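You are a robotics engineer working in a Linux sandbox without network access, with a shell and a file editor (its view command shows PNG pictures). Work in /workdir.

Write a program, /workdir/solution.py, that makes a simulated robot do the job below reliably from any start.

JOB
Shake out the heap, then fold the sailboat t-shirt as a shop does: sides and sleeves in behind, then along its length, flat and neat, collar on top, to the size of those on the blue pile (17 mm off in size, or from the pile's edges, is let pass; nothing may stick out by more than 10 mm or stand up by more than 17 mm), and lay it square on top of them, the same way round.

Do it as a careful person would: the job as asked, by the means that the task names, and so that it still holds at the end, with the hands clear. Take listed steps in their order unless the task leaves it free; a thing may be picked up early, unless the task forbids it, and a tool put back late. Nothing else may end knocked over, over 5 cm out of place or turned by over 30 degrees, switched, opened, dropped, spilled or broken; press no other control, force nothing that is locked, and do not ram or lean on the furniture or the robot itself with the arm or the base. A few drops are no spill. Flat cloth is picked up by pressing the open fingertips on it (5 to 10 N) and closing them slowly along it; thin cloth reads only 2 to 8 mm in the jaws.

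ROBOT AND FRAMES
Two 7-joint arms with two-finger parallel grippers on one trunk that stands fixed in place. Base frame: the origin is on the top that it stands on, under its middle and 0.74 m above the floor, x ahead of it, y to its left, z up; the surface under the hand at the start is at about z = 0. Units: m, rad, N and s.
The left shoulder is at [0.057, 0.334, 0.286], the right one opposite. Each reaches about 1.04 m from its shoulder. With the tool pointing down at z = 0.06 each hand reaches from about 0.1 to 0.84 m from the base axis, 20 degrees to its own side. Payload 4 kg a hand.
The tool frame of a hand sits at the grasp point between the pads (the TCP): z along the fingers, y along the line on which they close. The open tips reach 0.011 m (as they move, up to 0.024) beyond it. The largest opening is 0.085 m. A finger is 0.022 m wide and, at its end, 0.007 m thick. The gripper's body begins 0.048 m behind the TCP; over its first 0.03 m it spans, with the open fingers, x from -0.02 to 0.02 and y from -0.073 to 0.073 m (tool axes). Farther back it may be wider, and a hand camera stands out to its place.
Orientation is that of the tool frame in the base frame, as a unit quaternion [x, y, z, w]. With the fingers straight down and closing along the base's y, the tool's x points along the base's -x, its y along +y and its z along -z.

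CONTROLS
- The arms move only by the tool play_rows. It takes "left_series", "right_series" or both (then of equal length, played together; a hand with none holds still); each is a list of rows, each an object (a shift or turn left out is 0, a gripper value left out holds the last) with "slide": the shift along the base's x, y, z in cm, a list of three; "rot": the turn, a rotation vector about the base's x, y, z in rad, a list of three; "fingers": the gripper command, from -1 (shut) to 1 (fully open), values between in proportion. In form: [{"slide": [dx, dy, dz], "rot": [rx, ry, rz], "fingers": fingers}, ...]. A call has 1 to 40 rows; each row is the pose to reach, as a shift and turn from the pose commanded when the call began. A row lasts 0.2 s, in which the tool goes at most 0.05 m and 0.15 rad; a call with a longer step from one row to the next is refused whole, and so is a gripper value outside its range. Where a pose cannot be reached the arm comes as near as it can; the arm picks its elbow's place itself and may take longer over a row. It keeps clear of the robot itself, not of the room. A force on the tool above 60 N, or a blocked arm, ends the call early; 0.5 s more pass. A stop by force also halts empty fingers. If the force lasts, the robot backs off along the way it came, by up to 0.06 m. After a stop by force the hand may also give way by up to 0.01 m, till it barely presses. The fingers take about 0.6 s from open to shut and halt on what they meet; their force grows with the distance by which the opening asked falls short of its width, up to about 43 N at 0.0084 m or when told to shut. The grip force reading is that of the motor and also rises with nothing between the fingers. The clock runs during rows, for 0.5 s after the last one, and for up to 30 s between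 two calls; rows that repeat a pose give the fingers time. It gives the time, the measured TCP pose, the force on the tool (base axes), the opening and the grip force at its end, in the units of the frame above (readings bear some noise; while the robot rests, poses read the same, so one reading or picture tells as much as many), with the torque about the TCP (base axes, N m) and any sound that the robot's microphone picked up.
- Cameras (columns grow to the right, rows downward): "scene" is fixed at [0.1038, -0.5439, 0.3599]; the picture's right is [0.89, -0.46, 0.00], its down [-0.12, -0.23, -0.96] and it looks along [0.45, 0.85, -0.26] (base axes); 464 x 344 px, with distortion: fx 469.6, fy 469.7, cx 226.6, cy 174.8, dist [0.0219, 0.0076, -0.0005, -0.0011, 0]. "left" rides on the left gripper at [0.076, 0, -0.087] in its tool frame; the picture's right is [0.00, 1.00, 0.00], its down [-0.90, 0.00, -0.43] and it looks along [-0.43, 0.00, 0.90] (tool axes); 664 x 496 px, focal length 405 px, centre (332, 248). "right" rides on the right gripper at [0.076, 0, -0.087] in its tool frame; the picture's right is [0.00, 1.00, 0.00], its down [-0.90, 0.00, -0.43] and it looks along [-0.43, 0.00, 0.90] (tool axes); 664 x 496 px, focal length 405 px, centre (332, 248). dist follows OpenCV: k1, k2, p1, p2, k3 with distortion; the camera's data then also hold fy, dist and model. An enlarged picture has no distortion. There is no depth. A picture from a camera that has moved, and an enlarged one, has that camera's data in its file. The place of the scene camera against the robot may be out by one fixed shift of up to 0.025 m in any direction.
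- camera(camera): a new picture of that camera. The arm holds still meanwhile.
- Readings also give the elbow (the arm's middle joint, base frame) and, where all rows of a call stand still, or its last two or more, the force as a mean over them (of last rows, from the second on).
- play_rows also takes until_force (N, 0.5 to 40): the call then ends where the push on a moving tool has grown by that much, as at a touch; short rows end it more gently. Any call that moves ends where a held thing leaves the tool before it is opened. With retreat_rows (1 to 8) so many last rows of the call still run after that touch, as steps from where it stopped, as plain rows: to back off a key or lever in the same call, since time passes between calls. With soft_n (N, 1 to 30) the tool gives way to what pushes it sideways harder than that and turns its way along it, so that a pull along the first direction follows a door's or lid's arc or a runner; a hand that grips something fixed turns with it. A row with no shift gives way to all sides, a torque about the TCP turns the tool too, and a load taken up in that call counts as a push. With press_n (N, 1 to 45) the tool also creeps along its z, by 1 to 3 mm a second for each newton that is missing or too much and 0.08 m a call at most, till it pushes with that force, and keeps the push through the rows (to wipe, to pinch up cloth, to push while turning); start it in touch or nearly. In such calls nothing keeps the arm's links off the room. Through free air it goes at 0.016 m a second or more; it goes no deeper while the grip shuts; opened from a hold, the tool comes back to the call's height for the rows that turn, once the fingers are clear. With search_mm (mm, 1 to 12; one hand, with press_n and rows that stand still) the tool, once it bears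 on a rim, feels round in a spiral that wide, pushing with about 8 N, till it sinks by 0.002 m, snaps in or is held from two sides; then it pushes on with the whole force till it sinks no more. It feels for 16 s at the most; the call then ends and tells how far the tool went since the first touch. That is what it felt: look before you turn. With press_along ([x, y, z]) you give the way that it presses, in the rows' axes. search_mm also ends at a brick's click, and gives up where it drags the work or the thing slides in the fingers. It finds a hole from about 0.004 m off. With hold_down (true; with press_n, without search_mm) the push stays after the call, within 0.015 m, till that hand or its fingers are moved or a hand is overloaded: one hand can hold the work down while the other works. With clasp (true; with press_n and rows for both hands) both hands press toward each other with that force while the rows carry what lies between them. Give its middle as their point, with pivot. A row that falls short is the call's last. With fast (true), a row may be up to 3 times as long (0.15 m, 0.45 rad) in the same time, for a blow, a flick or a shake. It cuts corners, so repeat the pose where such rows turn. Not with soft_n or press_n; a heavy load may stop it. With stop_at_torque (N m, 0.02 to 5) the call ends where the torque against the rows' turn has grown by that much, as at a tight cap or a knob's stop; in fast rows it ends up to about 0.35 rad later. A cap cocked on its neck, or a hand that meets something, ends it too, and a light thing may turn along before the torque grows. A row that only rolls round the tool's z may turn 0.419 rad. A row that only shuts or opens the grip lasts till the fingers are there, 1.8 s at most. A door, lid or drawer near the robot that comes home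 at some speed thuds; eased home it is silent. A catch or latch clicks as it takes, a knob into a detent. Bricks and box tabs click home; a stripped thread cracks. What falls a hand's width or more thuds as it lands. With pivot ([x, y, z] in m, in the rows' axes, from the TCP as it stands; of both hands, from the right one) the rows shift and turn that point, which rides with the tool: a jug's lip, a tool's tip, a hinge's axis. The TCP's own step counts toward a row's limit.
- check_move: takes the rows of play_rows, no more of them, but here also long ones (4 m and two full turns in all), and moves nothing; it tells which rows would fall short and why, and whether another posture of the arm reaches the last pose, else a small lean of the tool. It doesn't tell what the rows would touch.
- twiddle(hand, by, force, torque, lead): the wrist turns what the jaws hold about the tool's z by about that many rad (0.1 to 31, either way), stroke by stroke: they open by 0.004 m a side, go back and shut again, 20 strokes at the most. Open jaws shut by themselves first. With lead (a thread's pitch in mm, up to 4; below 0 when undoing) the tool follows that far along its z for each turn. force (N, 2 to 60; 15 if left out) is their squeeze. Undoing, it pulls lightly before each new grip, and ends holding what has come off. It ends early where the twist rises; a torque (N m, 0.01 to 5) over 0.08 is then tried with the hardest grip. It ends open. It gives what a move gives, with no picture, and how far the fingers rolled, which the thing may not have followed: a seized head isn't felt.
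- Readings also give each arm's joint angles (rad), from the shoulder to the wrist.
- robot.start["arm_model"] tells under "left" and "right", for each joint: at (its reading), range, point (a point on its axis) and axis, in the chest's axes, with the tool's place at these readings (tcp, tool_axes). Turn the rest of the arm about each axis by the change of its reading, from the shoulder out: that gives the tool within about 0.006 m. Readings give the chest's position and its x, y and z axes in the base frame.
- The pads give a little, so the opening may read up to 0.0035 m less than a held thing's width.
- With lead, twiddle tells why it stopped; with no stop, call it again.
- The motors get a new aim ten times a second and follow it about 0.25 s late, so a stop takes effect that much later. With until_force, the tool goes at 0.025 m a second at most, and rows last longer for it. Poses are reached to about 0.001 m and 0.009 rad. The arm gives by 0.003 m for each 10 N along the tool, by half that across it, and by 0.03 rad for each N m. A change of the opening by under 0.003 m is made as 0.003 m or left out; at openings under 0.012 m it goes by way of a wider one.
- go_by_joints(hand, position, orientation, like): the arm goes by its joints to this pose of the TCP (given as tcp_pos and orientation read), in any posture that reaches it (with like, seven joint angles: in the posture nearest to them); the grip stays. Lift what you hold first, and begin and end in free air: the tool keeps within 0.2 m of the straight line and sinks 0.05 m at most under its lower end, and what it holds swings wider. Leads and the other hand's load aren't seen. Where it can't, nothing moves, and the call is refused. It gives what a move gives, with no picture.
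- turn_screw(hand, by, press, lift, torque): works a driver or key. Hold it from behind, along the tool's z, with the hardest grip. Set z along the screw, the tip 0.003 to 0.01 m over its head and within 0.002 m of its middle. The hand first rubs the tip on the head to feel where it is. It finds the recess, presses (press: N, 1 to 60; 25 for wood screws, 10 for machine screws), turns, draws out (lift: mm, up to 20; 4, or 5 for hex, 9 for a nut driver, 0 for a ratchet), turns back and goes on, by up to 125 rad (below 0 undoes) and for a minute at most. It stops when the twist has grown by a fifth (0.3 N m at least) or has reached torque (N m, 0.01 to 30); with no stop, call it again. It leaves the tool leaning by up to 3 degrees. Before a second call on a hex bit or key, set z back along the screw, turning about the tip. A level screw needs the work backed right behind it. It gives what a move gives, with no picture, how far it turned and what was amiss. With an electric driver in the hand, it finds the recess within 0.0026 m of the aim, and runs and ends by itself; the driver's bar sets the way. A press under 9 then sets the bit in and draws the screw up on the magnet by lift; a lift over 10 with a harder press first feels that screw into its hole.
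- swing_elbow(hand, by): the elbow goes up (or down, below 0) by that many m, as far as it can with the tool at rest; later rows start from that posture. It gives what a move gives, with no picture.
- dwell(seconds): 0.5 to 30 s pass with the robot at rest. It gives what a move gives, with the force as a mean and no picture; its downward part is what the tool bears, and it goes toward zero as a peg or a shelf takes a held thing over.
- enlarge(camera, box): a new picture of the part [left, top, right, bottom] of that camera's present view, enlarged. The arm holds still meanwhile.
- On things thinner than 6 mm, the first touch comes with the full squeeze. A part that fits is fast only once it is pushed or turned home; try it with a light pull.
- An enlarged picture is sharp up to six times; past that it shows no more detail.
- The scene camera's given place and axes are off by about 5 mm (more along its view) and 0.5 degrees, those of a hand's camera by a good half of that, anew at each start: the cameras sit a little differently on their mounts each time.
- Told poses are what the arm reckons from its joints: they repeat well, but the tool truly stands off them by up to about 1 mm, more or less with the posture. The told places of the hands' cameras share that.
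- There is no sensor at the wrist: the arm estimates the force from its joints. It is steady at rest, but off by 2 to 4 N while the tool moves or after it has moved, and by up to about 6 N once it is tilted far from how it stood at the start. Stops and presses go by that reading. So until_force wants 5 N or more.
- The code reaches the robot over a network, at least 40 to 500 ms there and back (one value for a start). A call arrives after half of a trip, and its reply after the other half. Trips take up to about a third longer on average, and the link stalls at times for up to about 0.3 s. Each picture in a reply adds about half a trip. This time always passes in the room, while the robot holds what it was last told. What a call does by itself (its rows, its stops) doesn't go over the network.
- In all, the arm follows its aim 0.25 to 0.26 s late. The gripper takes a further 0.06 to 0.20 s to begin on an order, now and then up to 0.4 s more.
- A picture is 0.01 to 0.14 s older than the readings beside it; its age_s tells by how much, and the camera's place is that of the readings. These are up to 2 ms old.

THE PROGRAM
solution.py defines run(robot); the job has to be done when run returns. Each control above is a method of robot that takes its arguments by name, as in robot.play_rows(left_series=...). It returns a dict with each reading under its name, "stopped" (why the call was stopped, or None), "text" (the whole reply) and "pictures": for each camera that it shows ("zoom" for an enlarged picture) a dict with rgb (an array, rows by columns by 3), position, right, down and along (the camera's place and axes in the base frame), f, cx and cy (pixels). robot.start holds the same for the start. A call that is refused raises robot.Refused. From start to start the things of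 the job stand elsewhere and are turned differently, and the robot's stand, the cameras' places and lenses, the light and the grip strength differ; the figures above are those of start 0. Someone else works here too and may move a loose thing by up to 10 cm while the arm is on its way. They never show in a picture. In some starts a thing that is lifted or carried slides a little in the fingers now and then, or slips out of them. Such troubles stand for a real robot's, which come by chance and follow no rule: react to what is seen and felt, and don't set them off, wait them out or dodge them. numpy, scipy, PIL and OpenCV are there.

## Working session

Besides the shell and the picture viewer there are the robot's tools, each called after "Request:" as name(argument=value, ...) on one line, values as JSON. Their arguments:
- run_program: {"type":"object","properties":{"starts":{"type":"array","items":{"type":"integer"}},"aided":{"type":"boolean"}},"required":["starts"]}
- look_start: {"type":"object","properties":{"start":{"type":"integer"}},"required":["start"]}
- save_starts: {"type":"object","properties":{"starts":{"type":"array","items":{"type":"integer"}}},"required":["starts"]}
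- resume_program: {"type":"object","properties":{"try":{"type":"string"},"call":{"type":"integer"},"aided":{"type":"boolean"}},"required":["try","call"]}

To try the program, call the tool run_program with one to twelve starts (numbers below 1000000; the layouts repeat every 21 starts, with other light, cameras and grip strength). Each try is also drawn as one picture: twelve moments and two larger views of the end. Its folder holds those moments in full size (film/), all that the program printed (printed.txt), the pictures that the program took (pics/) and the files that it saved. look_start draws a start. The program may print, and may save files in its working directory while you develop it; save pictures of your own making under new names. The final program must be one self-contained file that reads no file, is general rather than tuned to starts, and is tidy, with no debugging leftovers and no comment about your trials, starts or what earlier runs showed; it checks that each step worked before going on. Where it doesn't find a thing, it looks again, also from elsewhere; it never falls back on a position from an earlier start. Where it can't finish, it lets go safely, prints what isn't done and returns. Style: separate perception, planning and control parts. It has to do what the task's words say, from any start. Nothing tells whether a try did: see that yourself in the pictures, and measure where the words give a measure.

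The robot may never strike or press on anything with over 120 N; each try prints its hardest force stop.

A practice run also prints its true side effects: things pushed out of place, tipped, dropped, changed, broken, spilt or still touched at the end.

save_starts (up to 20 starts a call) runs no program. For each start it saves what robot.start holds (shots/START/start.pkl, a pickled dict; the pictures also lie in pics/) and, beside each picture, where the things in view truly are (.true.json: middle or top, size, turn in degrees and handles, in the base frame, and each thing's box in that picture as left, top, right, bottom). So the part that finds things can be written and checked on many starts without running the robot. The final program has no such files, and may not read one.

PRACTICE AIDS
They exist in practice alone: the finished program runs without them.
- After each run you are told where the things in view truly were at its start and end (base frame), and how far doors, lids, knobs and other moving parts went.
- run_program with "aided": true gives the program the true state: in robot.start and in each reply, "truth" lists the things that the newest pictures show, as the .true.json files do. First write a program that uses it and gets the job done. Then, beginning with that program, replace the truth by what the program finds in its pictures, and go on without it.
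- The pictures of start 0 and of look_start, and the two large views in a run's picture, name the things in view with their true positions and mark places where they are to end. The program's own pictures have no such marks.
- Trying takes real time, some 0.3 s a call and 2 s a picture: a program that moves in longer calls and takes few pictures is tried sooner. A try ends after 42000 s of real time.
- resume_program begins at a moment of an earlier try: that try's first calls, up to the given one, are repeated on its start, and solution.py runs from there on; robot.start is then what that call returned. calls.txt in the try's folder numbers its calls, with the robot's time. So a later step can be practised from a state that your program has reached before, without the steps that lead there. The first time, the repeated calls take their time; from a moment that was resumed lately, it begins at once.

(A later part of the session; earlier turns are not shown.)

```bash
cd /workdir && cat src/b_perception.py
```

```text
# ----------------------------------------------------------------------------
# Perception
#
# Pictures are redrawn as maps seen from straight above, and colours are read
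# as log ratios against the table's wood, which takes out light and colour cast.
# ----------------------------------------------------------------------------

CELL = 0.002
MAP_ORIGIN = np.array([-0.06, -0.76])
MAP_SIZE = (540, 760)
BLUE_GREY, BLUE_CLOTH, BLUE_DEEP = 0.27, 0.68, 0.97


def to_cell(xy):
    return (np.asarray(xy)[..., :2] - MAP_ORIGIN) / CELL


def to_world(cell):
    return np.asarray(cell) * CELL + MAP_ORIGIN


def disc(radius):
    n = 2 * int(round(radius / CELL)) + 1
    return cv2.getStructuringElement(cv2.MORPH_ELLIPSE, (n, n))


def opened(mask, radius):
    return cv2.morphologyEx(mask.astype(np.uint8), cv2.MORPH_OPEN, disc(radius)) > 0


def closed(mask, radius):
    return cv2.morphologyEx(mask.astype(np.uint8), cv2.MORPH_CLOSE, disc(radius)) > 0


def grown(mask, radius):
    return cv2.dilate(mask.astype(np.uint8), disc(radius)) > 0


def largest_part(mask):
    count, labels, stats, _ = cv2.connectedComponentsWithStats(mask.astype(np.uint8), connectivity=4)
    if count < 2:
        return np.zeros(mask.shape, bool)
    return labels == 1 + np.argmax(stats[1:, cv2.CC_STAT_AREA])


def polygon_mask(points):
    mask = np.zeros(MAP_SIZE[::-1], np.uint8)
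    cv2.fillPoly(mask, [np.round(to_cell(points) * 16).astype(np.int32)], 1, shift=4)
    return mask > 0


def area_of(mask):
    return mask.sum() * CELL ** 2


def points_of(mask):
    return to_world(np.argwhere(mask)[:, ::-1])


def outline_of(mask):
    """The outer border of a mask, counterclockwise."""
    contours, _ = cv2.findContours(mask.astype(np.uint8), cv2.RETR_EXTERNAL, cv2.CHAIN_APPROX_NONE)
    contour = max(contours, key=cv2.contourArea)
    return to_world(contour[::1 if cv2.contourArea(contour, True) > 0 else -1, 0])


def read_map(values, xy):
    """A map's values at points, interpolated."""
    cell = to_cell(xy)
    return ndimage.map_coordinates(values.astype(np.float32, copy=False), [cell[..., 1], cell[..., 0]], order=1)


def clear_of_fingers(x, y):
    """Whether a hand camera's ray (right and down, per unit depth) passes the open fingers."""
    return (y < 0.16) | ((np.abs(x) < 0.28) & (y < 0.55))


class View:
    """A hand camera's picture: blueness, greenness and brightness against the table."""

    def __init__(self, picture):
        self.f, self.centre = picture["f"], np.array([picture["cx"], picture["cy"]])
        self.place = np.array(picture["position"], float)
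        self.axes = np.array([picture["right"], picture["down"], picture["along"]], float)
        self.lens = np.array([[self.f, 0, self.centre[0]], [0, picture.get("fy", self.f), self.centre[1]], [0, 0, 1]])
        rgb = np.asarray(picture["rgb"], np.float32)
        if picture.get("dist") is not None:
            rgb = cv2.undistort(rgb, self.lens, np.array(picture["dist"], float))
        red, green, blue = cv2.split(np.log(cv2.GaussianBlur(rgb, (0, 0), 0.8) + 1))
        rows, columns = np.indices(red.shape)
        free = clear_of_fingers((columns - self.centre[0]) / self.f, (rows - self.centre[1]) / self.f)
        self.layers = np.dstack([blue - red, green - 0.6 * red - 0.4 * blue, green, free]).astype(np.float32)

    def wood_colour(self):
        """The colour of the table between the arms, or None if too little of it shows."""
        blue, green, bright, seen = self.from_above()
        near = seen & polygon_mask(np.array([[0.07, -0.25], [0.33, -0.25], [0.33, 0.25], [0.07, 0.25]]))
        if area_of(near) < 0.02:
            return None
        near &= blue < np.percentile(blue[near], 10) + 0.15
        return np.array([np.median(layer[near]) for layer in (blue, green, bright)], np.float32)

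    def balance(self, wood):
        self.layers[:, :, :3] -= wood
        return self

    def pixels(self, xyz):
        p = (np.asarray(xyz) - self.place) @ self.axes.T @ self.lens.T
        return p[..., :2] / p[..., 2:]

    def from_above(self, height=0.0):
        """Maps of blueness, greenness, brightness and what is in view, for a level plane."""
        plane = np.column_stack([[CELL, 0, 0], [0, CELL, 0], np.r_[MAP_ORIGIN, height] - self.place])
        layers = self.layers
        step = self.f * CELL / (self.place[2] - height)
        if step > 1.8:
            layers = cv2.GaussianBlur(layers, (0, 0), 0.35 * step)
        maps = cv2.warpPerspective(layers, self.lens @ self.axes @ plane, MAP_SIZE,
                                   flags=cv2.INTER_LINEAR | cv2.WARP_INVERSE_MAP)
        blue, green, bright, seen = cv2.split(maps)
        return blue, green, bright, seen > 0.99

    def cast(self, xy, height, onto=0.0):
        """Where points at a height appear in the map of another plane."""
        return self.place[:2] + (xy - self.place[:2]) * (self.place[2] - onto) / (self.place[2] - height)


class Table:
    """The table top: its edges, which of them have a wall behind, and what else lies on it."""

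    def __init__(self, views):
        votes = {kind: np.zeros(MAP_SIZE[::-1], np.int16) for kind in ("wood", "cloth", "grey", "other")}
        for view in views:
            blue, green, _, seen = view.from_above()
            wood = (blue < BLUE_GREY) & (cv2.GaussianBlur(green, (0, 0), 2) > -0.028)
            grey = (blue >= BLUE_GREY) & (blue < BLUE_CLOTH)
            cloth = blue >= BLUE_CLOTH
            for kind, mask in (("wood", wood), ("cloth", cloth), ("grey", grey), ("other", ~(wood | grey | cloth))):
                votes[kind] += mask & seen
        wood = opened(votes["wood"] > votes["other"], 0.012)
        top = largest_part(wood | grown(opened(votes["cloth"] > 0, 0.012), 0.01)) & wood
        if area_of(top) < 0.1:
            raise Failure("the table was not found")
        hull = cv2.convexHull(to_cell(outline_of(closed(top, 0.03) | top)).astype(np.float32))
        hull = cv2.convexHull(np.vstack([hull[:, 0], to_cell(points_of(top)[::50])]).astype(np.float32))
        self.corners = to_world(cv2.approxPolyDP(hull, 0.006 / CELL, True)[:, 0].astype(float))
        self.mask = polygon_mask(self.corners)
        self.clutter = opened(self.mask & (votes["other"] > votes["wood"] + votes["cloth"]), 0.02)
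        edges, walls = [], []
        for a, b in zip(self.corners, np.roll(self.corners, -1, 0)):
            outward = -left_of(unit(b - a))
            edges.append(np.r_[outward, outward @ a])
            beyond = np.linspace(a, b, 40) + 0.04 * outward
            grey, other = (read_map(votes[kind], beyond).sum() for kind in ("grey", "other"))
            if np.linalg.norm(b - a) > 0.3 and outward[0] > -0.5 and grey > 2 * other + 15:
                walls.append(edges[-1])
        self.edges, self.walls = np.array(edges), np.array(walls).reshape(-1, 3)

    def inside(self, xy):
        """Distance of points from the nearest edge, negative off the table."""
        return np.min(self.edges[:, 2] - xy[..., :2] @ self.edges[:, :2].T, axis=-1)

    def from_walls(self, xy):
        return np.min(self.walls[:, 2] - xy[..., :2] @ self.walls[:, :2].T, axis=-1, initial=1.0)


class Box:
    """A rectangle in the plane with a collar end: x runs across it and y towards the collar."""

    def __init__(self, centre, angle, width, length, height=0.0):
        self.centre, self.angle = np.asarray(centre, float), angle
        self.width, self.length, self.height = width, length, height
        self.up = along(angle)
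        self.right = -left_of(self.up)

    def at(self, x, y):
        return self.centre + np.multiply.outer(x, self.right) + np.multiply.outer(y, self.up)

    def local(self, xy):
        d = np.asarray(xy)[..., :2] - self.centre
        return np.stack([d @ self.right, d @ self.up], -1)

    def corners(self, margin=0.0):
        x, y = self.width / 2 + margin, self.length / 2 + margin
        return self.at(np.array([x, -x, -x, x]), np.array([y, y, -y, -y]))

    def distance(self, xy):
        """Distance of points from the rectangle, negative within it."""
        d = np.abs(self.local(xy)) - [self.width / 2, self.length / 2]
        return np.linalg.norm(np.maximum(d, 0), axis=-1) + np.minimum(d.max(-1), 0)


def fit_box(mask, near_angle):
    """The rectangle round a folded shirt, with its axis midway between the two long sides."""
    border, angle = outline_of(mask), near_angle
    for _ in range(3):
        box = Box(border.mean(0), angle, 0, 0)
        x, y = box.local(border).T
        middle = np.abs(y - (y.max() + y.min()) / 2) < 0.33 * np.ptp(y)
        slopes = [np.polyfit(y[middle & side], x[middle & side], 1)[0] for side in (x < 0, x > 0)]
        angle -= np.arctan(np.mean(slopes))
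    box = Box(box.centre, angle, 0, 0)
    local = box.local(border)
    low, high = local.min(0) - CELL / 2, local.max(0) + CELL / 2
    return Box(box.at(*(low + high) / 2), angle, *(high - low))


def pile_top(view, height):
    """The pale shirt on top of the pile, and whether all of it is in view."""
    blue, _, bright, seen = view.from_above(height)
    pale = seen & (blue > BLUE_CLOTH) & (blue < BLUE_DEEP)
    core = largest_part(opened(pale, 0.012))
    if area_of(core) < 0.008:
        return core, False, seen
    edge = seen & (blue > 0.45) & (blue < BLUE_DEEP) & (bright > np.median(bright[core]) - 0.4)
    top = ndimage.binary_fill_holes(largest_part(opened(edge & grown(core, 0.012), 0.004)))
    return top, bool(seen[grown(top, 0.006)].all()), seen


def pile_height(views):
    """The height at which the pile's top lies at one place in all views, or None."""
    tops = [(view, outline_of(top)) for view in views for top, whole, _ in [pile_top(view, 0.0)] if whole]
    if len(tops) < 2 or np.ptp([view.place[:2] for view, _ in tops], axis=0).max() < 0.15:
        return None
    heights = np.arange(0.0, 0.15, 0.001)
    middles = [(view, (border.min(0) + border.max(0)) / 2) for view, border in tops]
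    scatter = [np.var([view.cast(middle, 0.0, h) for view, middle in middles], axis=0).sum() for h in heights]
    return float(heights[np.argmin(scatter)])


def find_pile(views, height):
    """The top shirt of the pile as a Box, from the view most nearly above it; None if none shows it whole."""
    found = []
    for view in views:
        top, whole, _ = pile_top(view, height)
        if whole and area_of(top) > 0.015:
            found.append((np.linalg.norm(points_of(top).mean(0) - view.place[:2]), top))
    if not found:
        return None
    top = min(found, key=lambda item: item[0])[1]
    _, sides, degrees = cv2.minAreaRect(to_cell(outline_of(top)).astype(np.float32))
    box = fit_box(top, np.radians(degrees + (90 if sides[0] < sides[1] else 0)))
    y = box.local(points_of(top))[:, 1]
    collar_ahead = np.sum(y > box.length / 2 - 0.02) < np.sum(y < 0.02 - box.length / 2)
    return Box(box.centre, wrap(box.angle + (0 if collar_ahead else np.pi)), box.width, box.length, height)


class Cloth:
    """The shirt as one view shows it: its silhouette on a level plane, and its print."""

    def __init__(self, view, table, pile, height=0.004):
        self.view = view
        self.blue, green, self.bright, seen = view.from_above(height)
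        behind_pile = np.zeros_like(seen)
        if pile is not None:
            rim = pile.corners(0.022)
            shadow = np.vstack([view.cast(rim, z, height) for z in (0.0, pile.height)])
            behind_pile = polygon_mask(cv2.convexHull(shadow.astype(np.float32))[:, 0])
        seen &= grown(table.mask, 0.05)
        core = opened(seen & (self.blue > BLUE_DEEP) & ~behind_pile, 0.008)
        level = np.median(self.bright[core]) if core.any() else 0.0
        over_pile = opened(seen & (self.blue > BLUE_DEEP) & (self.bright > level - 0.45), 0.006)
        plain = seen & (self.blue > 0.6) & ~behind_pile | over_pile & behind_pile
        vivid = seen & ((green < -0.15) | ((self.blue < -0.4) & (green > 0.08)))
        body = largest_part(opened(plain | vivid & grown(core, 0.04), 0.003) & (grown(core, 0.04) | behind_pile))
        self.mask = ndimage.binary_fill_holes(body)
        self.print = opened(self.mask & (self.blue < BLUE_CLOTH), 0.003)
        self.area = area_of(self.mask)
        self.found = self.area > 0.008
        if self.found:
            self.whole = bool((view.from_above(height)[3] | ~grown(self.mask, 0.006)).all())
            self.outline = outline_of(self.mask)
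            self.centre = points_of(self.mask).mean(0)

    def edge(self, start, direction, farthest=0.4):
        """How far the cloth reaches from a point on it in a direction."""
        steps = np.arange(0, farthest, 0.001)
        off = np.flatnonzero(read_map(self.mask, start + steps[:, None] * direction) < 0.5)
        return steps[off[0]] if len(off) else farthest
```

```bash
cd /workdir && cat src/c_space.py src/e_control.py
```

```text
# ----------------------------------------------------------------------------
# Planning: free space, ways through it, and places to look from
#
# A path is an array of poses; a move is a dict of equally long paths by hand.
# ----------------------------------------------------------------------------

POSTS = np.array([[0.06, 0.33, 0.055, 0.34], [0.06, -0.33, 0.055, 0.34], [-0.01, 0.0, 0.05, 0.9]])  # x, y, radius, top
PARK = {"left": pose([0.22, 0.20], 0.40, -0.6), "right": pose([0.22, -0.20], 0.40, 0.6)}
SIGHT_TILT = 0.26  # from the fingers to the middle of what the hand camera sees past them


def raised(poses, dz):
    return poses + np.array([0, 0, dz, 0, 0, 0])


def turned(poses, angle):
    return poses + np.array([0, 0, 0, angle, 0, 0])


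def in_steps(move, step, turn):
    """The move cut into rows no longer than step (m) and turn (rad), and each row's place along the old paths."""
    counts = 1
    for path in move.values():
        change = np.diff(path, axis=0)
        angles = np.abs(change[:, 3]) + np.linalg.norm(change[:, 4:], axis=1)
        lengths = np.linalg.norm(change[:, :3], axis=1) + TCP_TO_TIP * np.linalg.norm(change[:, 4:], axis=1)
        counts = np.maximum(counts, np.ceil(np.maximum(lengths / step, angles / turn)).astype(int))
    places = np.concatenate([k + np.arange(1, n + 1) / n for k, n in enumerate(counts)])
    knots = np.arange(len(counts) + 1)
    return {hand: np.column_stack([np.interp(places, knots, column) for column in np.transpose(path)])
            for hand, path in move.items()}, places


def arm_gap(one, other):
    """The room between two arms' balls, pose by pose."""
    (a, a_radii), (b, b_radii) = one, other
    return (np.linalg.norm(a[:, :, None] - b[:, None], axis=-1) - a_radii[:, None] - b_radii).min((1, 2))


class Space:
    """Tells how much room the arms have among the table, the walls, the pile and the robot itself."""

    def __init__(self):
        self.table = None
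        self.pile = None

    def room(self, hand, poses):
        """Room to spare at each pose (negative where it won't do), and the arm's balls."""
        arm = Postures(hand, poses)
        centres, radii = arm.balls()
        n = len(HAND_BALLS)
        beside = np.linalg.norm(centres[:, :n, None, :2] - POSTS[:, :2], axis=-1) - POSTS[:, 2]
        posts = np.maximum(beside, centres[:, :n, None, 2] - POSTS[:, 3]).min(-1) - radii[:n]
        room = [arm.slack, posts.min(1), (centres[:, 1:n, 2] - radii[1:n]).min(1) + 0.01]
        if self.table is not None:
            room.append((self.table.from_walls(centres) - radii).min(1) + 0.005)
            room.append(self.table.inside(centres[:, :n]).min(1) + 0.08)
        if self.pile is not None:
            apart = np.maximum(self.pile.distance(centres[:, 1:n]) - 0.01, centres[:, 1:n, 2] - self.pile.height - 0.01)
            room.append((apart - radii[1:n]).min(1) + 0.01)
        return np.min(room, axis=0), (centres, radii)

    def move_room(self, move):
        rooms, balls = zip(*(self.room(hand, path) for hand, path in move.items()))
        least = min(room.min() for room in rooms)
        return least if len(balls) == 1 else min(least, arm_gap(*balls).min())

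    def with_best_headings(self, move, liking=None):
        """The move with each gripper put round the better way (it grips alike after a half turn), and its room."""
        options = {}
        for hand, path in move.items():
            roll = Postures(hand, path).roll
            middle = np.round(-(roll.max() + roll.min()) / 2 / np.pi)
            options[hand] = []
            for halves in (middle - 1, middle, middle + 1):
                if np.abs(roll + halves * np.pi).max() < 3.3 or halves == middle:
                    option = turned(path, halves * np.pi)
                    room, balls = self.room(hand, option)
                    bonus = -0.001 * np.abs(roll + halves * np.pi).max() + (liking(option) if liking else 0)
                    options[hand].append((option, room.min(), balls, bonus))
        best = None
        for choice in itertools.product(*options.values()):
            room = min(option[1] for option in choice)
            if len(choice) == 2:
                room = min(room, arm_gap(choice[0][2], choice[1][2]).min())
            merit = min(room, 0.02) + (sum(option[3] for option in choice) if room > 0 else 0)
            if best is None or merit > best[0]:
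                best = merit, {hand: option[0] for hand, option in zip(move, choice)}, room
        return best[1], best[2]

    def way(self, now, goal, lowest):
        """A move of both empty hands from one pair of poses to another, crossing no lower than lowest."""
        def route(hand, height, by_park):
            a, b = now[hand], goal[hand]
            if np.allclose(a, b, atol=0.004):
                return np.array([a] * 5)
            first, last = raised(a, max(0, height - a[2])), raised(b, max(0, height - b[2]))
            return np.array([a, first, PARK[hand] if by_park else (first + last) / 2, last, b])

        best = None
        for parks in ((), ("left",), ("right",), HANDS):
            for height in (lowest, lowest + 0.08, lowest + 0.2):
                routes = {hand: route(hand, height, hand in parks) for hand in HANDS}
                for waits in (None, *HANDS):
                    timing = {hand: [0, 1, 2, 3, 4] if waits is None else
                              [0, 1, 1, 1, 2, 3, 4] if hand == waits else [0, 1, 2, 3, 3, 3, 4] for hand in HANDS}
                    move = {hand: routes[hand][timing[hand]] for hand in HANDS}
                    rows, places = in_steps(move, 0.04, 0.2)
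                    crossing = (places >= 1) & (places <= places[-1] - 1)
                    room = self.move_room({hand: path[crossing] for hand, path in rows.items()})
                    if room >= 0:
                        return move, room
                    if best is None or room > best[1]:
                        best = move, room
        return best

    def lookouts(self, hand, points, now, height):
        """Poses from which the hand's camera sees the points, best first, with the camera's places."""
        target = (points.min(0) + points.max(0)) / 2
        offsets = [np.zeros(2)] + [r * along(a) for r in (0.1, 0.2, 0.3, 0.42) for a in np.arange(8) * np.pi / 4]
        grid = np.array([[*(target[:2] + offset), height + rise, heading] for offset in offsets
                         for rise in (0.0, 0.07, 0.14) for heading in np.arange(-4, 4) * np.pi / 4])
        place = grid[:, :3]
        aim = target - place
        slant = np.arctan2(np.linalg.norm(aim[:, :2], axis=1), -aim[:, 2])
        lean = -SIGHT_TILT * along(grid[:, 3]).T - aim[:, :2] * (slant / (np.linalg.norm(aim[:, :2], axis=1) + 1e-9))[:, None]
        poses = np.column_stack([grid, lean])
        tcp, axes = tool_frames(poses)
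        poses[:, :3] += place - (tcp + axes @ CAMERA_PLACE)
        poses[:, 3] -= 2 * np.pi * np.round(Postures(hand, poses).roll / (2 * np.pi))
        room, (centres, radii) = self.room(hand, poses)
        rays = (points[None] - place[:, None]) @ axes @ CAMERA_AXES.T
        x, y = rays[..., 0] / rays[..., 2], rays[..., 1] / rays[..., 2]
        missed = 1 - ((np.abs(x) < 0.76) & (y > -0.57) & clear_of_fingers(x * 1.05, y + 0.02)).mean(1)
        cost = (10 * missed + slant + 1.5 * (place[:, 2] - height) + 0.04 * np.abs(poses[:, 3] - now[3])
                + 0.1 * np.linalg.norm(poses[:, 4:], axis=1))
        order = [k for k in np.argsort(cost) if room[k] > 0.012]
        return [(cost[k], poses[k], place[k], (centres[k:k + 1], radii)) for k in order]

    def viewpoints(self, points, now, height, pair):
        """Poses for both hands to look at the points, and the hands that look (two, apart, if pair), best first."""
        def hides(place, balls):
            centres, radii = balls[0][0], balls[1]
            rays = points - place
            share = np.clip((centres - place) @ rays.T / (rays ** 2).sum(1), 0, 1)
            distance = np.linalg.norm(place + share[..., None] * rays - centres[:, None], axis=-1)
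            return (distance < radii[:, None] + 0.015).any()

        lookouts = {hand: self.lookouts(hand, points, now[hand], height) for hand in HANDS}
        ranked = sorted(((item, hand) for hand in HANDS for item in lookouts[hand][:40]), key=lambda e: e[0][0])
        for (_, first, place, balls), hand in ranked:
            other = OTHER[hand]
            if pair:
                for _, second, there, its_balls in lookouts[other][:250]:
                    if (np.linalg.norm(there[:2] - place[:2]) > 0.19 and arm_gap(balls, its_balls)[0] > 0.03
                            and not hides(place, its_balls) and not hides(there, balls)):
                        return {hand: first, other: second}, [hand, other]
            else:
                for rest in (now[other], PARK[other]):
                    its_balls = Postures(other, rest).balls()
                    if rest[2] > 0.15 and arm_gap(balls, its_balls)[0] > 0.03 and not hides(place, its_balls):
                        return {hand: first, other: rest}, [hand]
        raise Failure("no place to look from was found")


# ----------------------------------------------------------------------------
# Control
# ----------------------------------------------------------------------------

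PRESS = 7.0
EMPTY_JAWS = 0.0015


def tip_drop(opening):
    """How much higher the fingertips stand at this opening than when shut."""
    return 0.057 * (1 - np.sqrt(1 - ((opening / 2 - 0.005) / 0.057) ** 2))


class Arms:
    """Moves the two hands and takes their pictures."""

    def __init__(self, robot, space):
        self.robot, self.space = robot, space
        self.wood = {}
        self.pose = {}
        self.read(robot.start)

    def read(self, reply):
        self.reply = reply
        for hand in HANDS:
            tcp = np.array(reply[f"{hand}_tcp_pos"], float)
            axes = Rotation.from_quat(reply[f"{hand}_orientation"]).as_matrix()
            self.pose[hand] = pose_of(tcp, axes, 0.0)
            roll = reply[f"{hand}_joint angles"][6] * (-1 if hand == "left" else 1)
            self.pose[hand][3] += 2 * np.pi * np.round((roll - Postures(hand, self.pose[hand]).roll[0]) / (2 * np.pi))

    def jaws(self, hand):
        return self.reply[f"{hand}_gripper_width"]

    def holds(self, hand):
        return EMPTY_JAWS < self.jaws(hand)

    def play(self, rows, openings=None, **options):
        """One call that plays rows of poses; openings has a width (or None) for each row."""
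        series = {}
        for hand, path in rows.items():
            (tcp,), (axes,) = tool_frames(self.pose[hand])
            tcps, frames = tool_frames(path)
            turns = Rotation.from_matrix(frames @ axes.T).as_rotvec()
            series[f"{hand}_series"] = [{"slide": (100 * (p - tcp)).tolist(), "rot": r.tolist()}
                                        for p, r in zip(tcps, turns)]
            for row, width in zip(series[f"{hand}_series"], [] if openings is None else openings):
                if width is not None:
                    row["fingers"] = float(np.clip(2 * width / FULL_OPENING - 1, -1, 1))
        self.read(self.robot.play_rows(**series, **options))

    def follow(self, move, step=0.04, turn=0.14, openings=None):
        """Goes along a move from the present poses; openings has a width (or None) for each of its poses."""
        rows, places = in_steps({hand: np.vstack([self.pose[hand], path]) for hand, path in move.items()}, step, turn)
        widths = [None if openings is None else openings[int(np.ceil(place - 1e-9)) - 1] for place in places]
        options = {"fast": True} if step > 0.048 or turn > 0.148 else {}
        for first in range(0, len(places), 40):
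            part = {hand: path[first:first + 40] for hand, path in rows.items()}
            self.play(part, widths[first:first + 40], **options)
            short = max(np.linalg.norm(self.pose[hand][:3] - path[-1, :3]) for hand, path in part.items())
            if self.reply["stopped"] or short > 0.02:
                raise Failure(f"a move ended short by {short:.3f} m ({self.reply['stopped'] or 'out of reach'})")

    def travel(self, goal, opening, lowest):
        """Brings the empty hands to poses in free air; a hand without one keeps out of the way."""
        best = None
        for idle in (self.pose, PARK):
            move, room = self.space.way(self.pose, {hand: goal.get(hand, idle[hand]) for hand in HANDS}, lowest)
            if best is None or room > best[1]:
                best = move, room
            if room >= 0 or len(goal) == 2:
                break
        move, room = best
        if room < -0.03:
            raise Failure("no free way for the arms was found")
        moving = np.max([np.abs(np.diff(path, axis=0)).max(1) for path in move.values()], axis=0) > 0.003
        moving[-1] = True
        self.follow({hand: path[1:][moving] for hand, path in move.items()}, 0.08, 0.3, [opening] * moving.sum())

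    def take_posture(self, hand, goal):
        """Goes by the joints, to end with the elbow up and the wrist unwound."""
        arm = Postures(hand, goal)
        self.read(self.robot.go_by_joints(hand=hand, position=arm.tcp[0].tolist(), like=arm.joints(),
                                          orientation=Rotation.from_matrix(arm.axes[0]).as_quat().tolist()))

    def posture_error(self, hand):
        """How far the shoulder's joints are from the elbow-up posture (rad)."""
        planned = Postures(hand, self.pose[hand]).joints()
        return float(np.abs(np.subtract(self.reply[f"{hand}_joint angles"][:3], planned[:3])).max())

    def picture(self, hand, points=None):
        """A View from a hand's camera; with points, enlarged to the part that holds them."""
        if points is None:
            return View(self.robot.camera(camera=hand)["pictures"][hand])
        camera = self.robot.start["pictures"][hand]
        (tcp,), (axes,) = tool_frames(self.pose[hand])
        rays = (points - tcp - axes @ CAMERA_PLACE) @ axes @ CAMERA_AXES.T
        pixels = camera["f"] * rays[:, :2] / rays[:, 2:] + [camera["cx"], camera["cy"]]
        size = np.array(camera["rgb"].shape[1::-1])
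        half = size / 2 * min(1.0, np.max((np.ptp(pixels, axis=0) + 16) / size))
        middle = np.clip((pixels.min(0) + pixels.max(0)) / 2, half, size - half)
        box = [int(round(v)) for v in (*(middle - half), *(middle + half))]
        return View(self.robot.enlarge(camera=hand, box=box)["pictures"]["zoom"])

    def look(self, points, height=0.5, pair=False, lowest=0.15):
        """Views of the points from above: one, or two from places apart."""
        goal, hands = self.space.viewpoints(points, self.pose, height, pair)
        self.travel(goal, FULL_OPENING, lowest)
        return [self.picture(hand, points).balance(self.wood[hand]) for hand in hands]

    def pinch(self, grips, opening, sweeps=None):
        """Presses the open fingertips on the cloth and shuts them slowly, so as to end at the grips' poses.

        With a sweep (a level unit vector) the finger on that side stays where it is, and the other comes to it.
        """
        widths = np.r_[opening, opening, np.linspace(opening, 0, 6), 0]
        shifts = {hand: np.outer((widths - 0.008).clip(0) / 2, np.r_[-sweeps[hand] if sweeps else np.zeros(2), 0, 0, 0, 0])
                  for hand in grips}
        touch = {hand: raised(grip + shifts[hand][0], -tip_drop(opening)) for hand, grip in grips.items()}
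        self.follow({hand: np.array([raised(p, 0.015), p]) for hand, p in touch.items()}, 0.045)
        self.play({hand: self.pose[hand] + shifts[hand] - shifts[hand][0] for hand in grips}, widths, press_n=PRESS)

    def release(self, hands, opening=0.03, away=0.06):
        """Opens the fingers, the lower one staying where it is, and draws the hands back along their fingers."""
        move = {}
        for hand in hands:
            here = self.pose[hand]
            axes = tool_frames(here)[1][0]
            upper = axes[:, 1] * np.clip(axes[2, 1] / 0.3, -1, 1) * (opening - self.jaws(hand)) / 2
            shifts = [upper / 2, upper, upper - 0.015 * axes[:, 2], upper - 0.04 * axes[:, 2] + 0.004 * UP,
                      upper - 0.04 * axes[:, 2] + away * UP]
            move[hand] = here + np.pad(shifts, ((0, 0), (0, 3)))
        self.follow(move, 0.045, openings=[opening] + [None] * 4)
```

```bash
cd /workdir && cat dev/mock.py dev/logger.py dev/build.py dev/lib0.py dev/util.py dev/top.py dev/sheet.py; cat solution.py
```

```text
"""Kinematic stand-in for the robot: no cloth physics; renders a flat scene."""
import pickle, numpy as np, cv2, sol
from scipy.spatial.transform import Rotation as Rot
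import util
class Refused(Exception): pass
class Mock:
    Refused=Refused
    def __init__(s,start,table,verbose=False):
        s.start=pickle.load(open(f'/workdir/shots/{start}/start.pkl','rb')); s.table=table; s.verbose=verbose
        s.shirt,s.pile=util.truth(start); s.t=0; s.log=[]
        s.p={h:np.array(s.start[h+'_tcp_pos']) for h in sol.HANDS}; s.R={h:Rot.from_quat(s.start[h+'_orientation']) for h in sol.HANDS}
        s.roll={h:s.start[h+'_joint angles'][6]*(-1 if h=='left' else 1) for h in sol.HANDS}; s.w={h:0.085 for h in sol.HANDS}
        c=np.array(s.shirt['own_corners']); s.polys=[(np.array([c[2][:2]+(c[2]-c[3])[:2]*0.1,s.shirt['neck'][:2],c[3][:2]+(c[3]-c[2])[:2]*0.1,c[0][:2]]),(65,110,150))]
        s.start['truth']=[s.shirt,s.pile]; s.hook=None; s.worst=1
    def arm(s,h):
        P=sol.pose_of(s.p[h],s.R[h].as_matrix(),0); a=sol.Postures(h,P); P[3]+=2*np.pi*np.round((s.roll[h]-a.roll[0])/2/np.pi); a=sol.Postures(h,P); s.roll[h]=a.roll[0]; return a
    def reply(s,**k):
        o={'stopped':None,'text':'','t':round(s.t,1),'pictures':{},'truth':[s.shirt,s.pile]}
        for h in sol.HANDS:
            a=s.arm(h); o.update({h+'_tcp_pos':s.p[h].tolist(),h+'_orientation':s.R[h].as_quat().tolist(),h+'_joint angles':a.joints(),h+'_gripper_width':max(s.w[h],0.005),h+'_ft_force':[0,0,0],h+'_elbow':a.elbow[0].tolist(),h+'_gripper_force':10})
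        o.update(k); return o
    def play_rows(s,left_series=None,right_series=None,fast=False,**k):
        ser={h:r for h,r in zip(sol.HANDS,(left_series,right_series)) if r}; n=len(next(iter(ser.values())))
        assert 1<=n<=40 and all(len(r)==n for r in ser.values()); assert not(fast and 'press_n' in k)
        import json; json.dumps(ser)
        p0,R0=dict(s.p),dict(s.R); m=3 if fast else 1; w0=dict(s.w)
        for i in range(n):
            for h,rows in ser.items():
                p=p0[h]+np.array(rows[i].get('slide',[0,0,0]))/100; R=Rot.from_rotvec(rows[i].get('rot',[0,0,0]))*R0[h]
                if np.linalg.norm(p-s.p[h])>0.05*m or (R*s.R[h].inv()).magnitude()>0.15*m: raise AssertionError(f'row {i} too long {np.linalg.norm(p-s.p[h])} {(R*s.R[h].inv()).magnitude()}')
                s.p[h],s.R[h]=p,R
                if 'fingers' in rows[i]: s.w[h]=(rows[i]['fingers']+1)/2*0.085
            A={h:s.arm(h) for h in sol.HANDS}; g=min(sol.arm_gap(A['left'].balls(),A['right'].balls())[0],*[A[h].slack[0] for h in ser])
            s.worst=min(s.worst,g)
            if g<-0.01 and s.verbose: print('  MOCK tight',round(g,3),i,{h:(np.round(s.p[h],2),round(A[h].slack[0],3)) for h in A})
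        s.t+=n*0.2+0.7
        if s.hook: s.hook(s,w0)
        return s.reply()
    def go_by_joints(s,hand,position,orientation,like):
        s.p[hand]=np.array(position); s.R[hand]=Rot.from_quat(orientation); s.roll[hand]=like[6]*(-1 if hand=='left' else 1); s.t+=10; return s.reply()
    def dwell(s,seconds): s.t+=seconds; return s.reply()
    def render(s,h,f,cx,cy):
        A=s.R[h].as_matrix(); ax=sol.CAMERA_AXES@A.T; pos=s.p[h]+A@sol.CAMERA_PLACE
        im=np.zeros((496,664,3),'u1'); im[:]=(120,85,65)
        def fill(P,z,col):
            P=np.asarray(P); P=np.concatenate([np.linspace(a,b,30) for a,b in zip(P,np.roll(P,-1,0))]); d=(np.c_[P,np.full(len(P),z)]-pos)@ax.T; d=d[d[:,2]>0.03]
            if len(d)>2: cv2.fillPoly(im,[np.round((d[:,:2]/d[:,2:]*f+[cx,cy])*16).astype('i4')],col,cv2.LINE_AA,4)
        for w in s.table.walls:
            n=w[:2]; t=sol.left_of(n); o=n*w[2]; fill([o+t,o-t,o-t+n*0.5,o+t+n*0.5],0,(160,160,160))
        fill(s.table.corners,0,(165,135,103))
        b=sol.Box(s.pile['centre'][:2],np.radians(s.pile['yaw']+90),0.18,0.22)
        fill(b.at(np.array([-.088,.088,.09,.06,.05,0,-.05,-.06,-.09]),np.array([-.11,-.11,.088,.098,.11,.1,.11,.098,.088])),0.031,(110,145,160))
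        for P,col,*z in s.polys: fill(P,z[0] if z else 0.004,col)
        return {'rgb':im,'position':pos,'right':ax[0],'down':ax[1],'along':ax[2],'f':f,'cx':cx,'cy':cy}
    def camera(s,camera): s.t+=0.3; return {'pictures':{camera:s.render(camera,404.7,332,248)},'truth':[s.shirt,s.pile]}
    def enlarge(s,camera,box):
        assert box[0]>=0 and box[1]>=0 and box[2]<=664 and box[3]<=496,box
        k=664/(box[2]-box[0]); s.t+=0.3; return {'pictures':{'zoom':s.render(camera,404.7*k,(332-box[0])*k,(248-box[1])*k)},'truth':[s.shirt,s.pile]}
def table_of(s):
    import glob
    fs=sorted(glob.glob(f'/workdir/runs/00[67]_start{s%21}/pics/*.png'))[3:7]
    vs=[sol.View(util.loadpic(f)) for f in fs]; wood=[vs[2].wood_colour(),vs[3].wood_colour()]
    return sol.Table([v.balance(wood[i%2]) for i,v in enumerate(vs)])
import sys,time,os,numpy as np
class Logged:
    """Wraps the robot: logs each call to log.txt and keeps the newest truth."""
    def __init__(s,robot):
        s._r=robot; s.start=robot.start; s.Refused=robot.Refused; s.truth=robot.start.get('truth'); s.n=0
    def shirt(s): return s._shirt
    def __getattr__(s,name):
        def call(**k):
            t=time.time(); s.n+=1
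            try: o=getattr(s._r,name)(**k)
            except Exception as e: print(f'#{s.n} {name} REFUSED {e}',flush=True); raise
            for x in o.get('truth') or []:
                if 'sail' in x['name']: s._shirt=x
            opts={a:b for a,b in k.items() if not a.endswith('series') and a not in('position','orientation','like')}
            rows=len(k.get('left_series') or k.get('right_series') or [])
            line=f"#{s.n} {name} n={rows} {opts} real={time.time()-t:.0f} t={o.get('t')}"
            if 'left_tcp_pos' in o:
                for h in('left','right'):
                    if h+'_series' in k or k.get('hand')==h: line+=f" {h[0]}:{np.round(o[h+'_tcp_pos'],3).tolist()} w={o[h+'_gripper_width']:.4f} g={o[h+'_gripper_force']} F={o[h+'_ft_force']} q={np.round(o[h+'_joint angles'],1).tolist()}"
                extra=[l for l in o['text'].split('\n') if l and not l.startswith(('t:','left_','right_','chest','left joints','right joints'))]
                if extra: line+=' !! '+' / '.join(extra)
            print(line,flush=True)
            return o
        return call
import glob,sys
def source(): return ''.join(open(f).read() for f in sorted(glob.glob('/workdir/src/[a-z]_*.py')))
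if __name__=='__main__':
    open('/workdir/dev/sol.py','w').write(source())
import numpy as np, time, json
from scipy.spatial.transform import Rotation as Rot, Slerp
DOWN=Rot.from_quat([0,1,0,0])
def down(yaw=0.0): return Rot.from_euler('z',yaw)*DOWN
def frame(z,y):
    z=np.array(z,float); z/=np.linalg.norm(z); y=np.array(y,float); y-=z*(y@z); y/=np.linalg.norm(y)
    return Rot.from_matrix(np.column_stack([np.cross(y,z),y,z]))
class R:
    def __init__(s,robot):
        s.r=robot; s.s=robot.start; s.t0=time.time(); s.n=0
    def pos(s,h): return np.array(s.s[h+'_tcp_pos'])
    def rot(s,h): return Rot.from_quat(s.s[h+'_orientation'])
    def call(s,name,**kw):
        t=time.time(); o=getattr(s.r,name)(**kw); s.n+=1
        if 'left_tcp_pos' in o: s.s=o
        print(f"#{s.n} {name} real {time.time()-t:.1f}s t={o.get('t')} stop={o.get('stopped')} pics={list(o.get('pictures',{}))}",
              *[f"{h[0]}:{o.get(h+'_tcp_pos')} w={o.get(h+'_gripper_width')} F={o.get(h+'_ft_force')}" for h in('left','right')],flush=True)
        for x in (o.get('truth') or []):
            if isinstance(x,dict) and 'sail' in x.get('name',''): print('    ',{k:v for k,v in x.items() if k not in('name','box','corners')})
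        return o
    def path(s,paths,step=0.04,astep=0.13,**kw):
        """paths: hand -> list of (pos, rot, fingers) waypoints (same count)."""
        cur={h:(s.pos(h),s.rot(h)) for h in paths}; seq={h:[] for h in paths}
        for k in range(len(next(iter(paths.values())))):
            n=1; tg={}
            for h in paths:
                p,r,f=paths[h][k]; p=cur[h][0] if p is None else np.array(p,float); r=cur[h][1] if r is None else r
                tg[h]=(p,r,f)
                n=max(n,int(np.ceil(np.linalg.norm(p-cur[h][0])/step)),int(np.ceil((r*cur[h][1].inv()).magnitude()/astep)))
            for h in paths:
                p,r,f=tg[h]; d=(r*cur[h][1].inv()).as_rotvec()
                for i in range(1,n+1): seq[h].append((cur[h][0]+(p-cur[h][0])*i/n,Rot.from_rotvec(d*i/n)*cur[h][1],f))
                cur[h]=(p,r)
        return s.play(seq,**kw)
    def play(s,seq,**kw):
        N=len(next(iter(seq.values())))
        for a in range(0,N,40):
            args={}
            for h in seq:
                p0,r0=s.pos(h),s.rot(h); rows=[]
                for p,r,f in seq[h][a:a+40]:
                    row={'slide':[float(v) for v in (p-p0)*100],'rot':[float(v) for v in (r*r0.inv()).as_rotvec()]}
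                    if f is not None: row['fingers']=float(f)
                    rows.append(row)
                args[h+'_series']=rows
            o=s.call('play_rows',**args,**kw)
            if o['stopped']: break
        return o
    def move(s,h,p=None,r=None,f=None,**kw): return s.path({h:[(p,r,f)]},**kw)
    def cam(s,c): return s.call('camera',camera=c)['pictures'][c]
import pickle, glob
def which(robot):
    for f in glob.glob('/workdir/shots/*/start.pkl'):
        d=pickle.load(open(f,'rb'))
        if np.allclose(d['left_tcp_pos'],robot.start['left_tcp_pos'],atol=2e-3) and np.allclose(d['right_tcp_pos'],robot.start['right_tcp_pos'],atol=2e-3): return int(f.split('/')[-2])
def shirt(o): return [x for x in o['truth'] if 'sail' in x['name']][0]
def fing(w): return 2*w/0.085-1
def ext(w): return 0.024-0.057*(1-np.sqrt(1-((w/2-0.005)/0.057)**2))
D=np.radians
import json,glob,cv2,numpy as np
from top import loadpic
from sheet import sheet
def truth(s):
    T={}
    for c in ('scene','left','right'):
        for t in json.load(open(f'/workdir/shots/{s%21}/pics/000_{c}.true.json'))['things']: T[t['name'],t['centre'][2]]=t
    return T['sailboat t-shirt',0.032],T['folded t-shirt',0.031]
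def rgbmap(p,z=0.0):
    import sol
    v=sol.View(p); plane=np.column_stack([[sol.CELL,0,0],[0,sol.CELL,0],np.r_[sol.MAP_ORIGIN,z]-v.place])
    return cv2.warpPerspective(np.ascontiguousarray(p['rgb'][:,:,::-1]),v.lens@v.axes@plane,sol.MAP_SIZE,flags=cv2.INTER_LINEAR|cv2.WARP_INVERSE_MAP)
def upright(im): return np.ascontiguousarray(im.transpose(1,0,*range(2,im.ndim))[::-1,::-1])
def poly(im,pts,col,closed=True,w=1):
    import sol
    cv2.polylines(im,[np.round(sol.to_cell(np.asarray(pts))*16).astype('i4')],closed,col,w,cv2.LINE_AA,4)
import numpy as np, cv2, pickle, json
def project(p, P):
    d=P-np.asarray(p['position'])
    z=d@np.asarray(p['along']); x=d@np.asarray(p['right'])/z; y=d@np.asarray(p['down'])/z
    if 'dist' in p and p['dist'] is not None:
        k1,k2,p1,p2,k3=p['dist']; r2=x*x+y*y; s=1+k1*r2+k2*r2**2+k3*r2**3
        x,y=x*s+2*p1*x*y+p2*(r2+2*x*x), y*s+p1*(r2+2*y*y)+2*p2*x*y
    u=p['f']*x+p['cx']; v=p.get('fy',p['f'])*y+p['cy']
    u=np.where(z>0.01,u,-1); 
    return u,v
def top(p, x0=-0.3,x1=1.0,y0=-0.8,y1=0.8,res=0.004,z=0):
    xs=np.arange(x1,x0,-res); ys=np.arange(y1,y0,-res)
    X,Y=np.meshgrid(xs,ys,indexing='ij')
    u,v=project(p,np.dstack([X,Y,np.full_like(X,z)]))
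    im=cv2.remap(p['rgb'],u.astype('f4'),v.astype('f4'),cv2.INTER_LINEAR)
    h,w=p['rgb'].shape[:2]
    return im,(u>=0)&(u<w-1)&(v>=0)&(v<h-1),v
def loadpic(path):
    p=json.load(open(path[:-4]+'.json')); p['rgb']=cv2.imread(path)[:,:,::-1].copy()
    for k in ('position','right','down','along'): p[k]=np.array(p[k])
    return p
if __name__=='__main__':
    from sheet import sheet
    ims=[];L=list(range(21))+[21,22,26]
    for s in L:
        d=pickle.load(open(f'shots/{s}/start.pkl','rb'))
        out=None
        for c in ['scene','left','right']:
            im,ok,v=top(d['pictures'][c],res=0.005)
            if out is None: out=np.zeros_like(im)
            if c!='scene': ok&=v<330
            out[ok]=im[ok]
        out=out[:,:,::-1].copy()
        for y in (0.33,-0.33): cv2.circle(out,(int((0.8-y)/0.005),int((1-0.06)/0.005)),10,(0,0,255),1)
        ims.append(out)
    cv2.imwrite('view/top.png',sheet(ims,6,None,L))
import sys, cv2, numpy as np
def sheet(ims, cols, w=None, labels=None):
    if w:
        ims=[cv2.resize(i,(w,int(i.shape[0]*w/i.shape[1])),interpolation=cv2.INTER_AREA) for i in ims]
    H=max(i.shape[0] for i in ims); W=max(i.shape[1] for i in ims)
    rows=(len(ims)+cols-1)//cols
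    out=np.zeros((rows*H,cols*W,3),np.uint8)
    for k,i in enumerate(ims):
        if i.ndim==2: i=cv2.cvtColor(i,cv2.COLOR_GRAY2BGR)
        r,c=divmod(k,cols); out[r*H:r*H+i.shape[0],c*W:c*W+i.shape[1]]=i
        if labels: cv2.putText(out,str(labels[k]),(c*W+3,r*H+14),0,0.5,(0,255,255),1,cv2.LINE_AA)
    return out
if __name__=='__main__':
    out=sys.argv[1]; cols=int(sys.argv[2]); w=int(sys.argv[3]); fs=sys.argv[4:]
    cv2.imwrite(out,sheet([cv2.imread(f) for f in fs],cols,w,['/'.join(f.split('/')[-3:])[-28:] for f in fs]))
import sys; sys.path[:0]=['/workdir/dev','/workdir/src']
from a_base import *
import lib0, time, pickle
def run(robot):
    sys.stdout=open('log.txt','w',buffering=1)
    r=lib0.R(robot); S=lib0.which(robot); print('start',S, time.strftime('%X'))
    order=sorted(HANDS,key=lambda h: r.pos(h)[1]*(1 if h=='left' else -1))
    P={h:pose([0.32,0.17 if h=='left' else -0.17],0.45,0,[-0.7,0]) for h in HANDS}
    for h in order:
        ps=Postures(h,P[h])
        try: o=r.call('go_by_joints',hand=h,position=ps.tcp[0].tolist(),orientation=Rotation.from_matrix(ps.axes[0]).as_quat().tolist(),like=ps.joints()); print(np.round(ps.joints(),2),o[h+'_joint angles'])
        except robot.Refused as e: print('REFUSED',e)
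    pics=[r.cam(h) for h in HANDS]
    wp={}
    for h in HANDS:
        Q=P[h].copy(); Q[4]=0.0; Q[0]=0.33; t,A=tool_frames(Q); wp[h]=[(t[0],Rotation.from_matrix(A[0]),None)]
    o=r.path(wp,fast=True,astep=0.25); print(o['text'])
    pics+=[r.cam(h) for h in HANDS]
    if S==0:
        def chk(a,b):
            args={}
            for h,p in zip(HANDS,(a,b)):
                t,A=tool_frames(p); args[h+'_series']=[{'slide':((t[0]-r.pos(h))*100).tolist(),'rot':(Rotation.from_matrix(A[0])*r.rot(h).inv()).as_rotvec().tolist(),'fingers':-0.2}]
            o=robot.check_move(**args); print('CHECK',a,b,o['text'], [k for k in o])
        for d in (0.16,0.14,0.12,0.10,0.08):
            chk(pose([0.4,d/2],0.15,np.pi/2),pose([0.4,-d/2],0.15,-np.pi/2))
        for d in (0.2,0.16,0.14,0.12,0.10):
            chk(pose([0.4,d/2],0.15,0),pose([0.4,-d/2],0.15,0))
        for d in (0.2,0.16,0.14,0.12):
            chk(pose([0.35+d/2,0],0.15,0),pose([0.35-d/2,0],0.15,-np.pi/2))
    print(time.strftime('%X'))
```

```bash
cd /workdir && ls runs/005_start8 runs/005_start8/film runs/005_start8/pics view; cat runs/005_start8/calls.txt | head -40; cat runs/005_start8/printed.txt | cut -c1-400 | head -60
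```

```text
runs/005_start8:
calls.txt
film
film.png
pics
printed.txt
solution.py

runs/005_start8/film:
00_0s.png
01_5s.png
02_5s.png
03_13s.png
04_13s.png
05_15s.png
06_15s.png
07_18s.png
08_25s.png
09_25s.png
10_25s.png
11_25s.png

runs/005_start8/pics:
000_left.json
000_left.png
000_right.json
000_right.png
000_scene.json
000_scene.png
005_left.json
005_left.png
006_right.json
006_right.png
009_scene.json
009_scene.png
011_scene.json
011_scene.png
012_left.json
012_left.png
014_scene.json
014_scene.png
019_right.json
019_right.png
020_scene.json
020_scene.png

view:
a.png
l.png
r.png
s.png
top.png
1 4.2 s play_rows
2 5.0 s play_rows
3 9.5 s play_rows
4 9.6 s camera
5 9.8 s camera
6 13.2 s play_rows
7 13.4 s camera
8 15.2 s play_rows
9 15.3 s camera
10 15.5 s camera
11 17.6 s play_rows
12 17.8 s camera
13 18.9 s play_rows
14 21.2 s play_rows
15 24.5 s play_rows
16 24.6 s camera
17 24.8 s camera
start 8 07:56:06
#1 play_rows real 16.2s t=4.2 stop=None pics=[] l:[0.6194, 0.0571, 0.0355] w=0.0552 F=[2.2, -0.8, 1.1] r:[0.6652, -0.1392, 0.0348] w=0.0552 F=[1.5, -0.7, 0.8]
     {'centre': [0.635, -0.041, 0.031], 'top_z': 0.111, 'own_corners': [[0.71, -0.067, 0.001], [0.64, -0.047, 0.001], [0.626, 0.068, 0.001], [0.656, -0.133, 0.001]], 'lies_open': 0.21, 'neck': [0.566, 0.011, 0.005]}
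#2 play_rows real 17.5s t=5.0 stop=None pics=[] l:[0.6191, 0.0566, 0.0232] w=0.0552 F=[2.0, -0.8, 1.1] r:[0.6644, -0.1403, 0.0255] w=0.0557 F=[1.9, 0.1, 2.7]
     {'centre': [0.635, -0.041, 0.03], 'top_z': 0.108, 'own_corners': [[0.71, -0.067, 0.001], [0.64, -0.047, 0.001], [0.625, 0.068, 0.001], [0.656, -0.133, 0.001]], 'lies_open': 0.21, 'neck': [0.566, 0.011, 0.005]}
#3 play_rows real 133.8s t=9.5 stop=None pics=[] l:[0.6194, 0.0548, 0.0262] w=0.0055 F=[-0.3, -0.2, 6.8] r:[0.6662, -0.1389, 0.029] w=0.0064 F=[1.6, 2.0, 7.4]
     {'centre': [0.635, -0.042, 0.03], 'top_z': 0.106, 'own_corners': [[0.709, -0.069, 0.001], [0.64, -0.047, 0.001], [0.619, 0.066, 0.01], [0.654, -0.134, 0.001]], 'lies_open': 0.19, 'neck': [0.566, 0.013, 0.005]}
t: 9.5
left_tcp_pos: [0.6194, 0.0548, 0.0262]
left_orientation: [0.782, -0.623, 0.004, 0.002]
left_ft_force: [-0.3, -0.2, 6.8]
left_mean force: [-0.07, -0.53, 6.91]
left_wrist_torque: [0.12, 0.31, 0.03]
left_gripper_width: 0.0055
left_gripper_force: 16.2
left_joint angles: [0.415, 1.021, -0.082, 1.127, 0.077, 0.988, 0.846]
left_elbow: [0.3901, 0.1901, 0.5059]
right_tcp_pos: [0.6662, -0.1389, 0.029]
right_orientation: [0.292, 0.956, 0.005, 0.001]
right_ft_force: [1.6, 2.0, 7.4]
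right_mean force: [1.99, 1.26, 7.3]
right_wrist_torque: [-0.03, -0.05, -0.18]
right_gripper_width: 0.0064
right_gripper_force: 12.8
right_joint angles: [0.028, 1.148, -0.689, 1.049, 0.682, 1.143, 1.874]
right_elbow: [0.442, -0.3262, 0.4619]
left joints allow a turn about the tool's z of: [2.618, -4.538]
right joints allow a turn about the tool's z of: [5.76, -1.396]
chest position: [0.0, 0.0001, 0.2856]
chest axes: [[1.0, 0.0, 0.0003], [0.0, 1.0, 0.0], [-0.0003, 0.0, 1.0]]
#4 camera real 6.1s t=None stop=None pics=['left'] l:None w=None F=None r:None w=None F=None
     {'centre': [0.635, -0.042, 0.03], 'top_z': 0.107, 'own_corners': [[0.709, -0.069, 0.001], [0.64, -0.047, 0.001], [0.619, 0.066, 0.01], [0.654, -0.134, 0.001]], 'lies_open': 0.19, 'neck': [0.566, 0.013, 0.005]}
#5 camera real 7.9s t=None stop=None pics=['right'] l:None w=None F=None r:None w=None F=None
     {'centre': [0.635, -0.042, 0.03], 'top_z': 0.107, 'own_corners': [[0.709, -0.069, 0.001], [0.64, -0.047, 0.001], [0.619, 0.066, 0.01], [0.654, -0.134, 0.001]], 'lies_open': 0.19, 'neck': [0.566, 0.013, 0.005]}
#6 play_rows real 96.3s t=13.2 stop=None pics=[] l:[0.4491, 0.072, 0.4654] w=0.0055 F=[2.2, 0.1, -0.3] r:[0.4478, -0.3116, 0.4654] w=0.0064 F=[1.8, 0.3, -0.5]
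     {'centre': [0.448, -0.135, 0.367], 'top_z': 0.467, 'own_corners': [[0.442, -0.266, 0.18], [0.447, 0.014, 0.215], [0.45, 0.082, 0.449], [0.445, -0.299, 0.437]], 'lies_open': 0.15, 'neck': [0.442, -0.125, 0.33]}
#7 camera real 4.5s t=None stop=None pics=['scene'] l:None w=None F=None r:None w=None F=None
     {'centre': [0.45, -0.135, 0.367], 'top_z': 0.467, 'own_corners': [[0.455, -0.269, 0.18], [0.457, 0.008, 0.212], [0.45, 0.082, 0.449], [0.445, -0.299, 0.437]], 'lies_open': 0.16, 'neck': [0.435, -0.125, 0.331]}
#8 play_rows real 49.1s t=15.2 stop=stopped in row 6 (right hand): the force on the tool changed by as much as was asked; the commanded pose now lies on the row's line, as far along as the tool got pics=[] l:[0.4493, 0.0884, 0.4659] w=0.0055 F=[2.1, -2.7, -0.3] r:[0.4486, -0.3274, 0.4662] w=0.0064 F=[1.6, 4.1, -0.8]
     {'centre': [0.452, -0.136, 0.379], 'top_z': 0.467, 'own_corners': [[0.462, -0.265, 0.193], [0.459, 0.014, 0.227], [0.45, 0.099, 0.45], [0.446, -0.314, 0.438]], 'lies_open': 0.15, 'neck': [0.444, -0.126, 0.346]}
t: 15.2
left_tcp_pos: [0.4493, 0.0884, 0.4659]
left_orientation: [-0.706, 0.708, 0.003, 0.0]
left_ft_force: [2.1, -2.7, -0.3]
left_wrist_torque: [0.01, 0.29, 0.2]
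left_gripper_width: 0.0055
left_gripper_force: 16.1
left_joint angles: [0.457, 0.405, -0.188, 0.841, 0.079, 1.906, 0.969]
left_elbow: [0.21, 0.2621, 0.673]
right_tcp_pos: [0.4486, -0.3274, 0.4662]
right_orientation: [0.708, 0.706, -0.003, -0.006]
right_ft_force: [1.6, 4.1, -0.8]
right_wrist_torque: [-0.25, 0.04, -0.18]
right_gripper_width: 0.0064
right_gripper_force: 12.1
right_joint angles: [-0.45, 0.269, -0.672, 1.091, 0.168, 1.847, 1.408]
right_elbow: [0.1539, -0.3831, 0.6931]
left joints allow a turn about the tool's z of: [2.269, -4.363]
right joints allow a turn about the tool's z of: [4.538, -2.094]
chest position: [0.0001, 0.0001, 0.2856]
```

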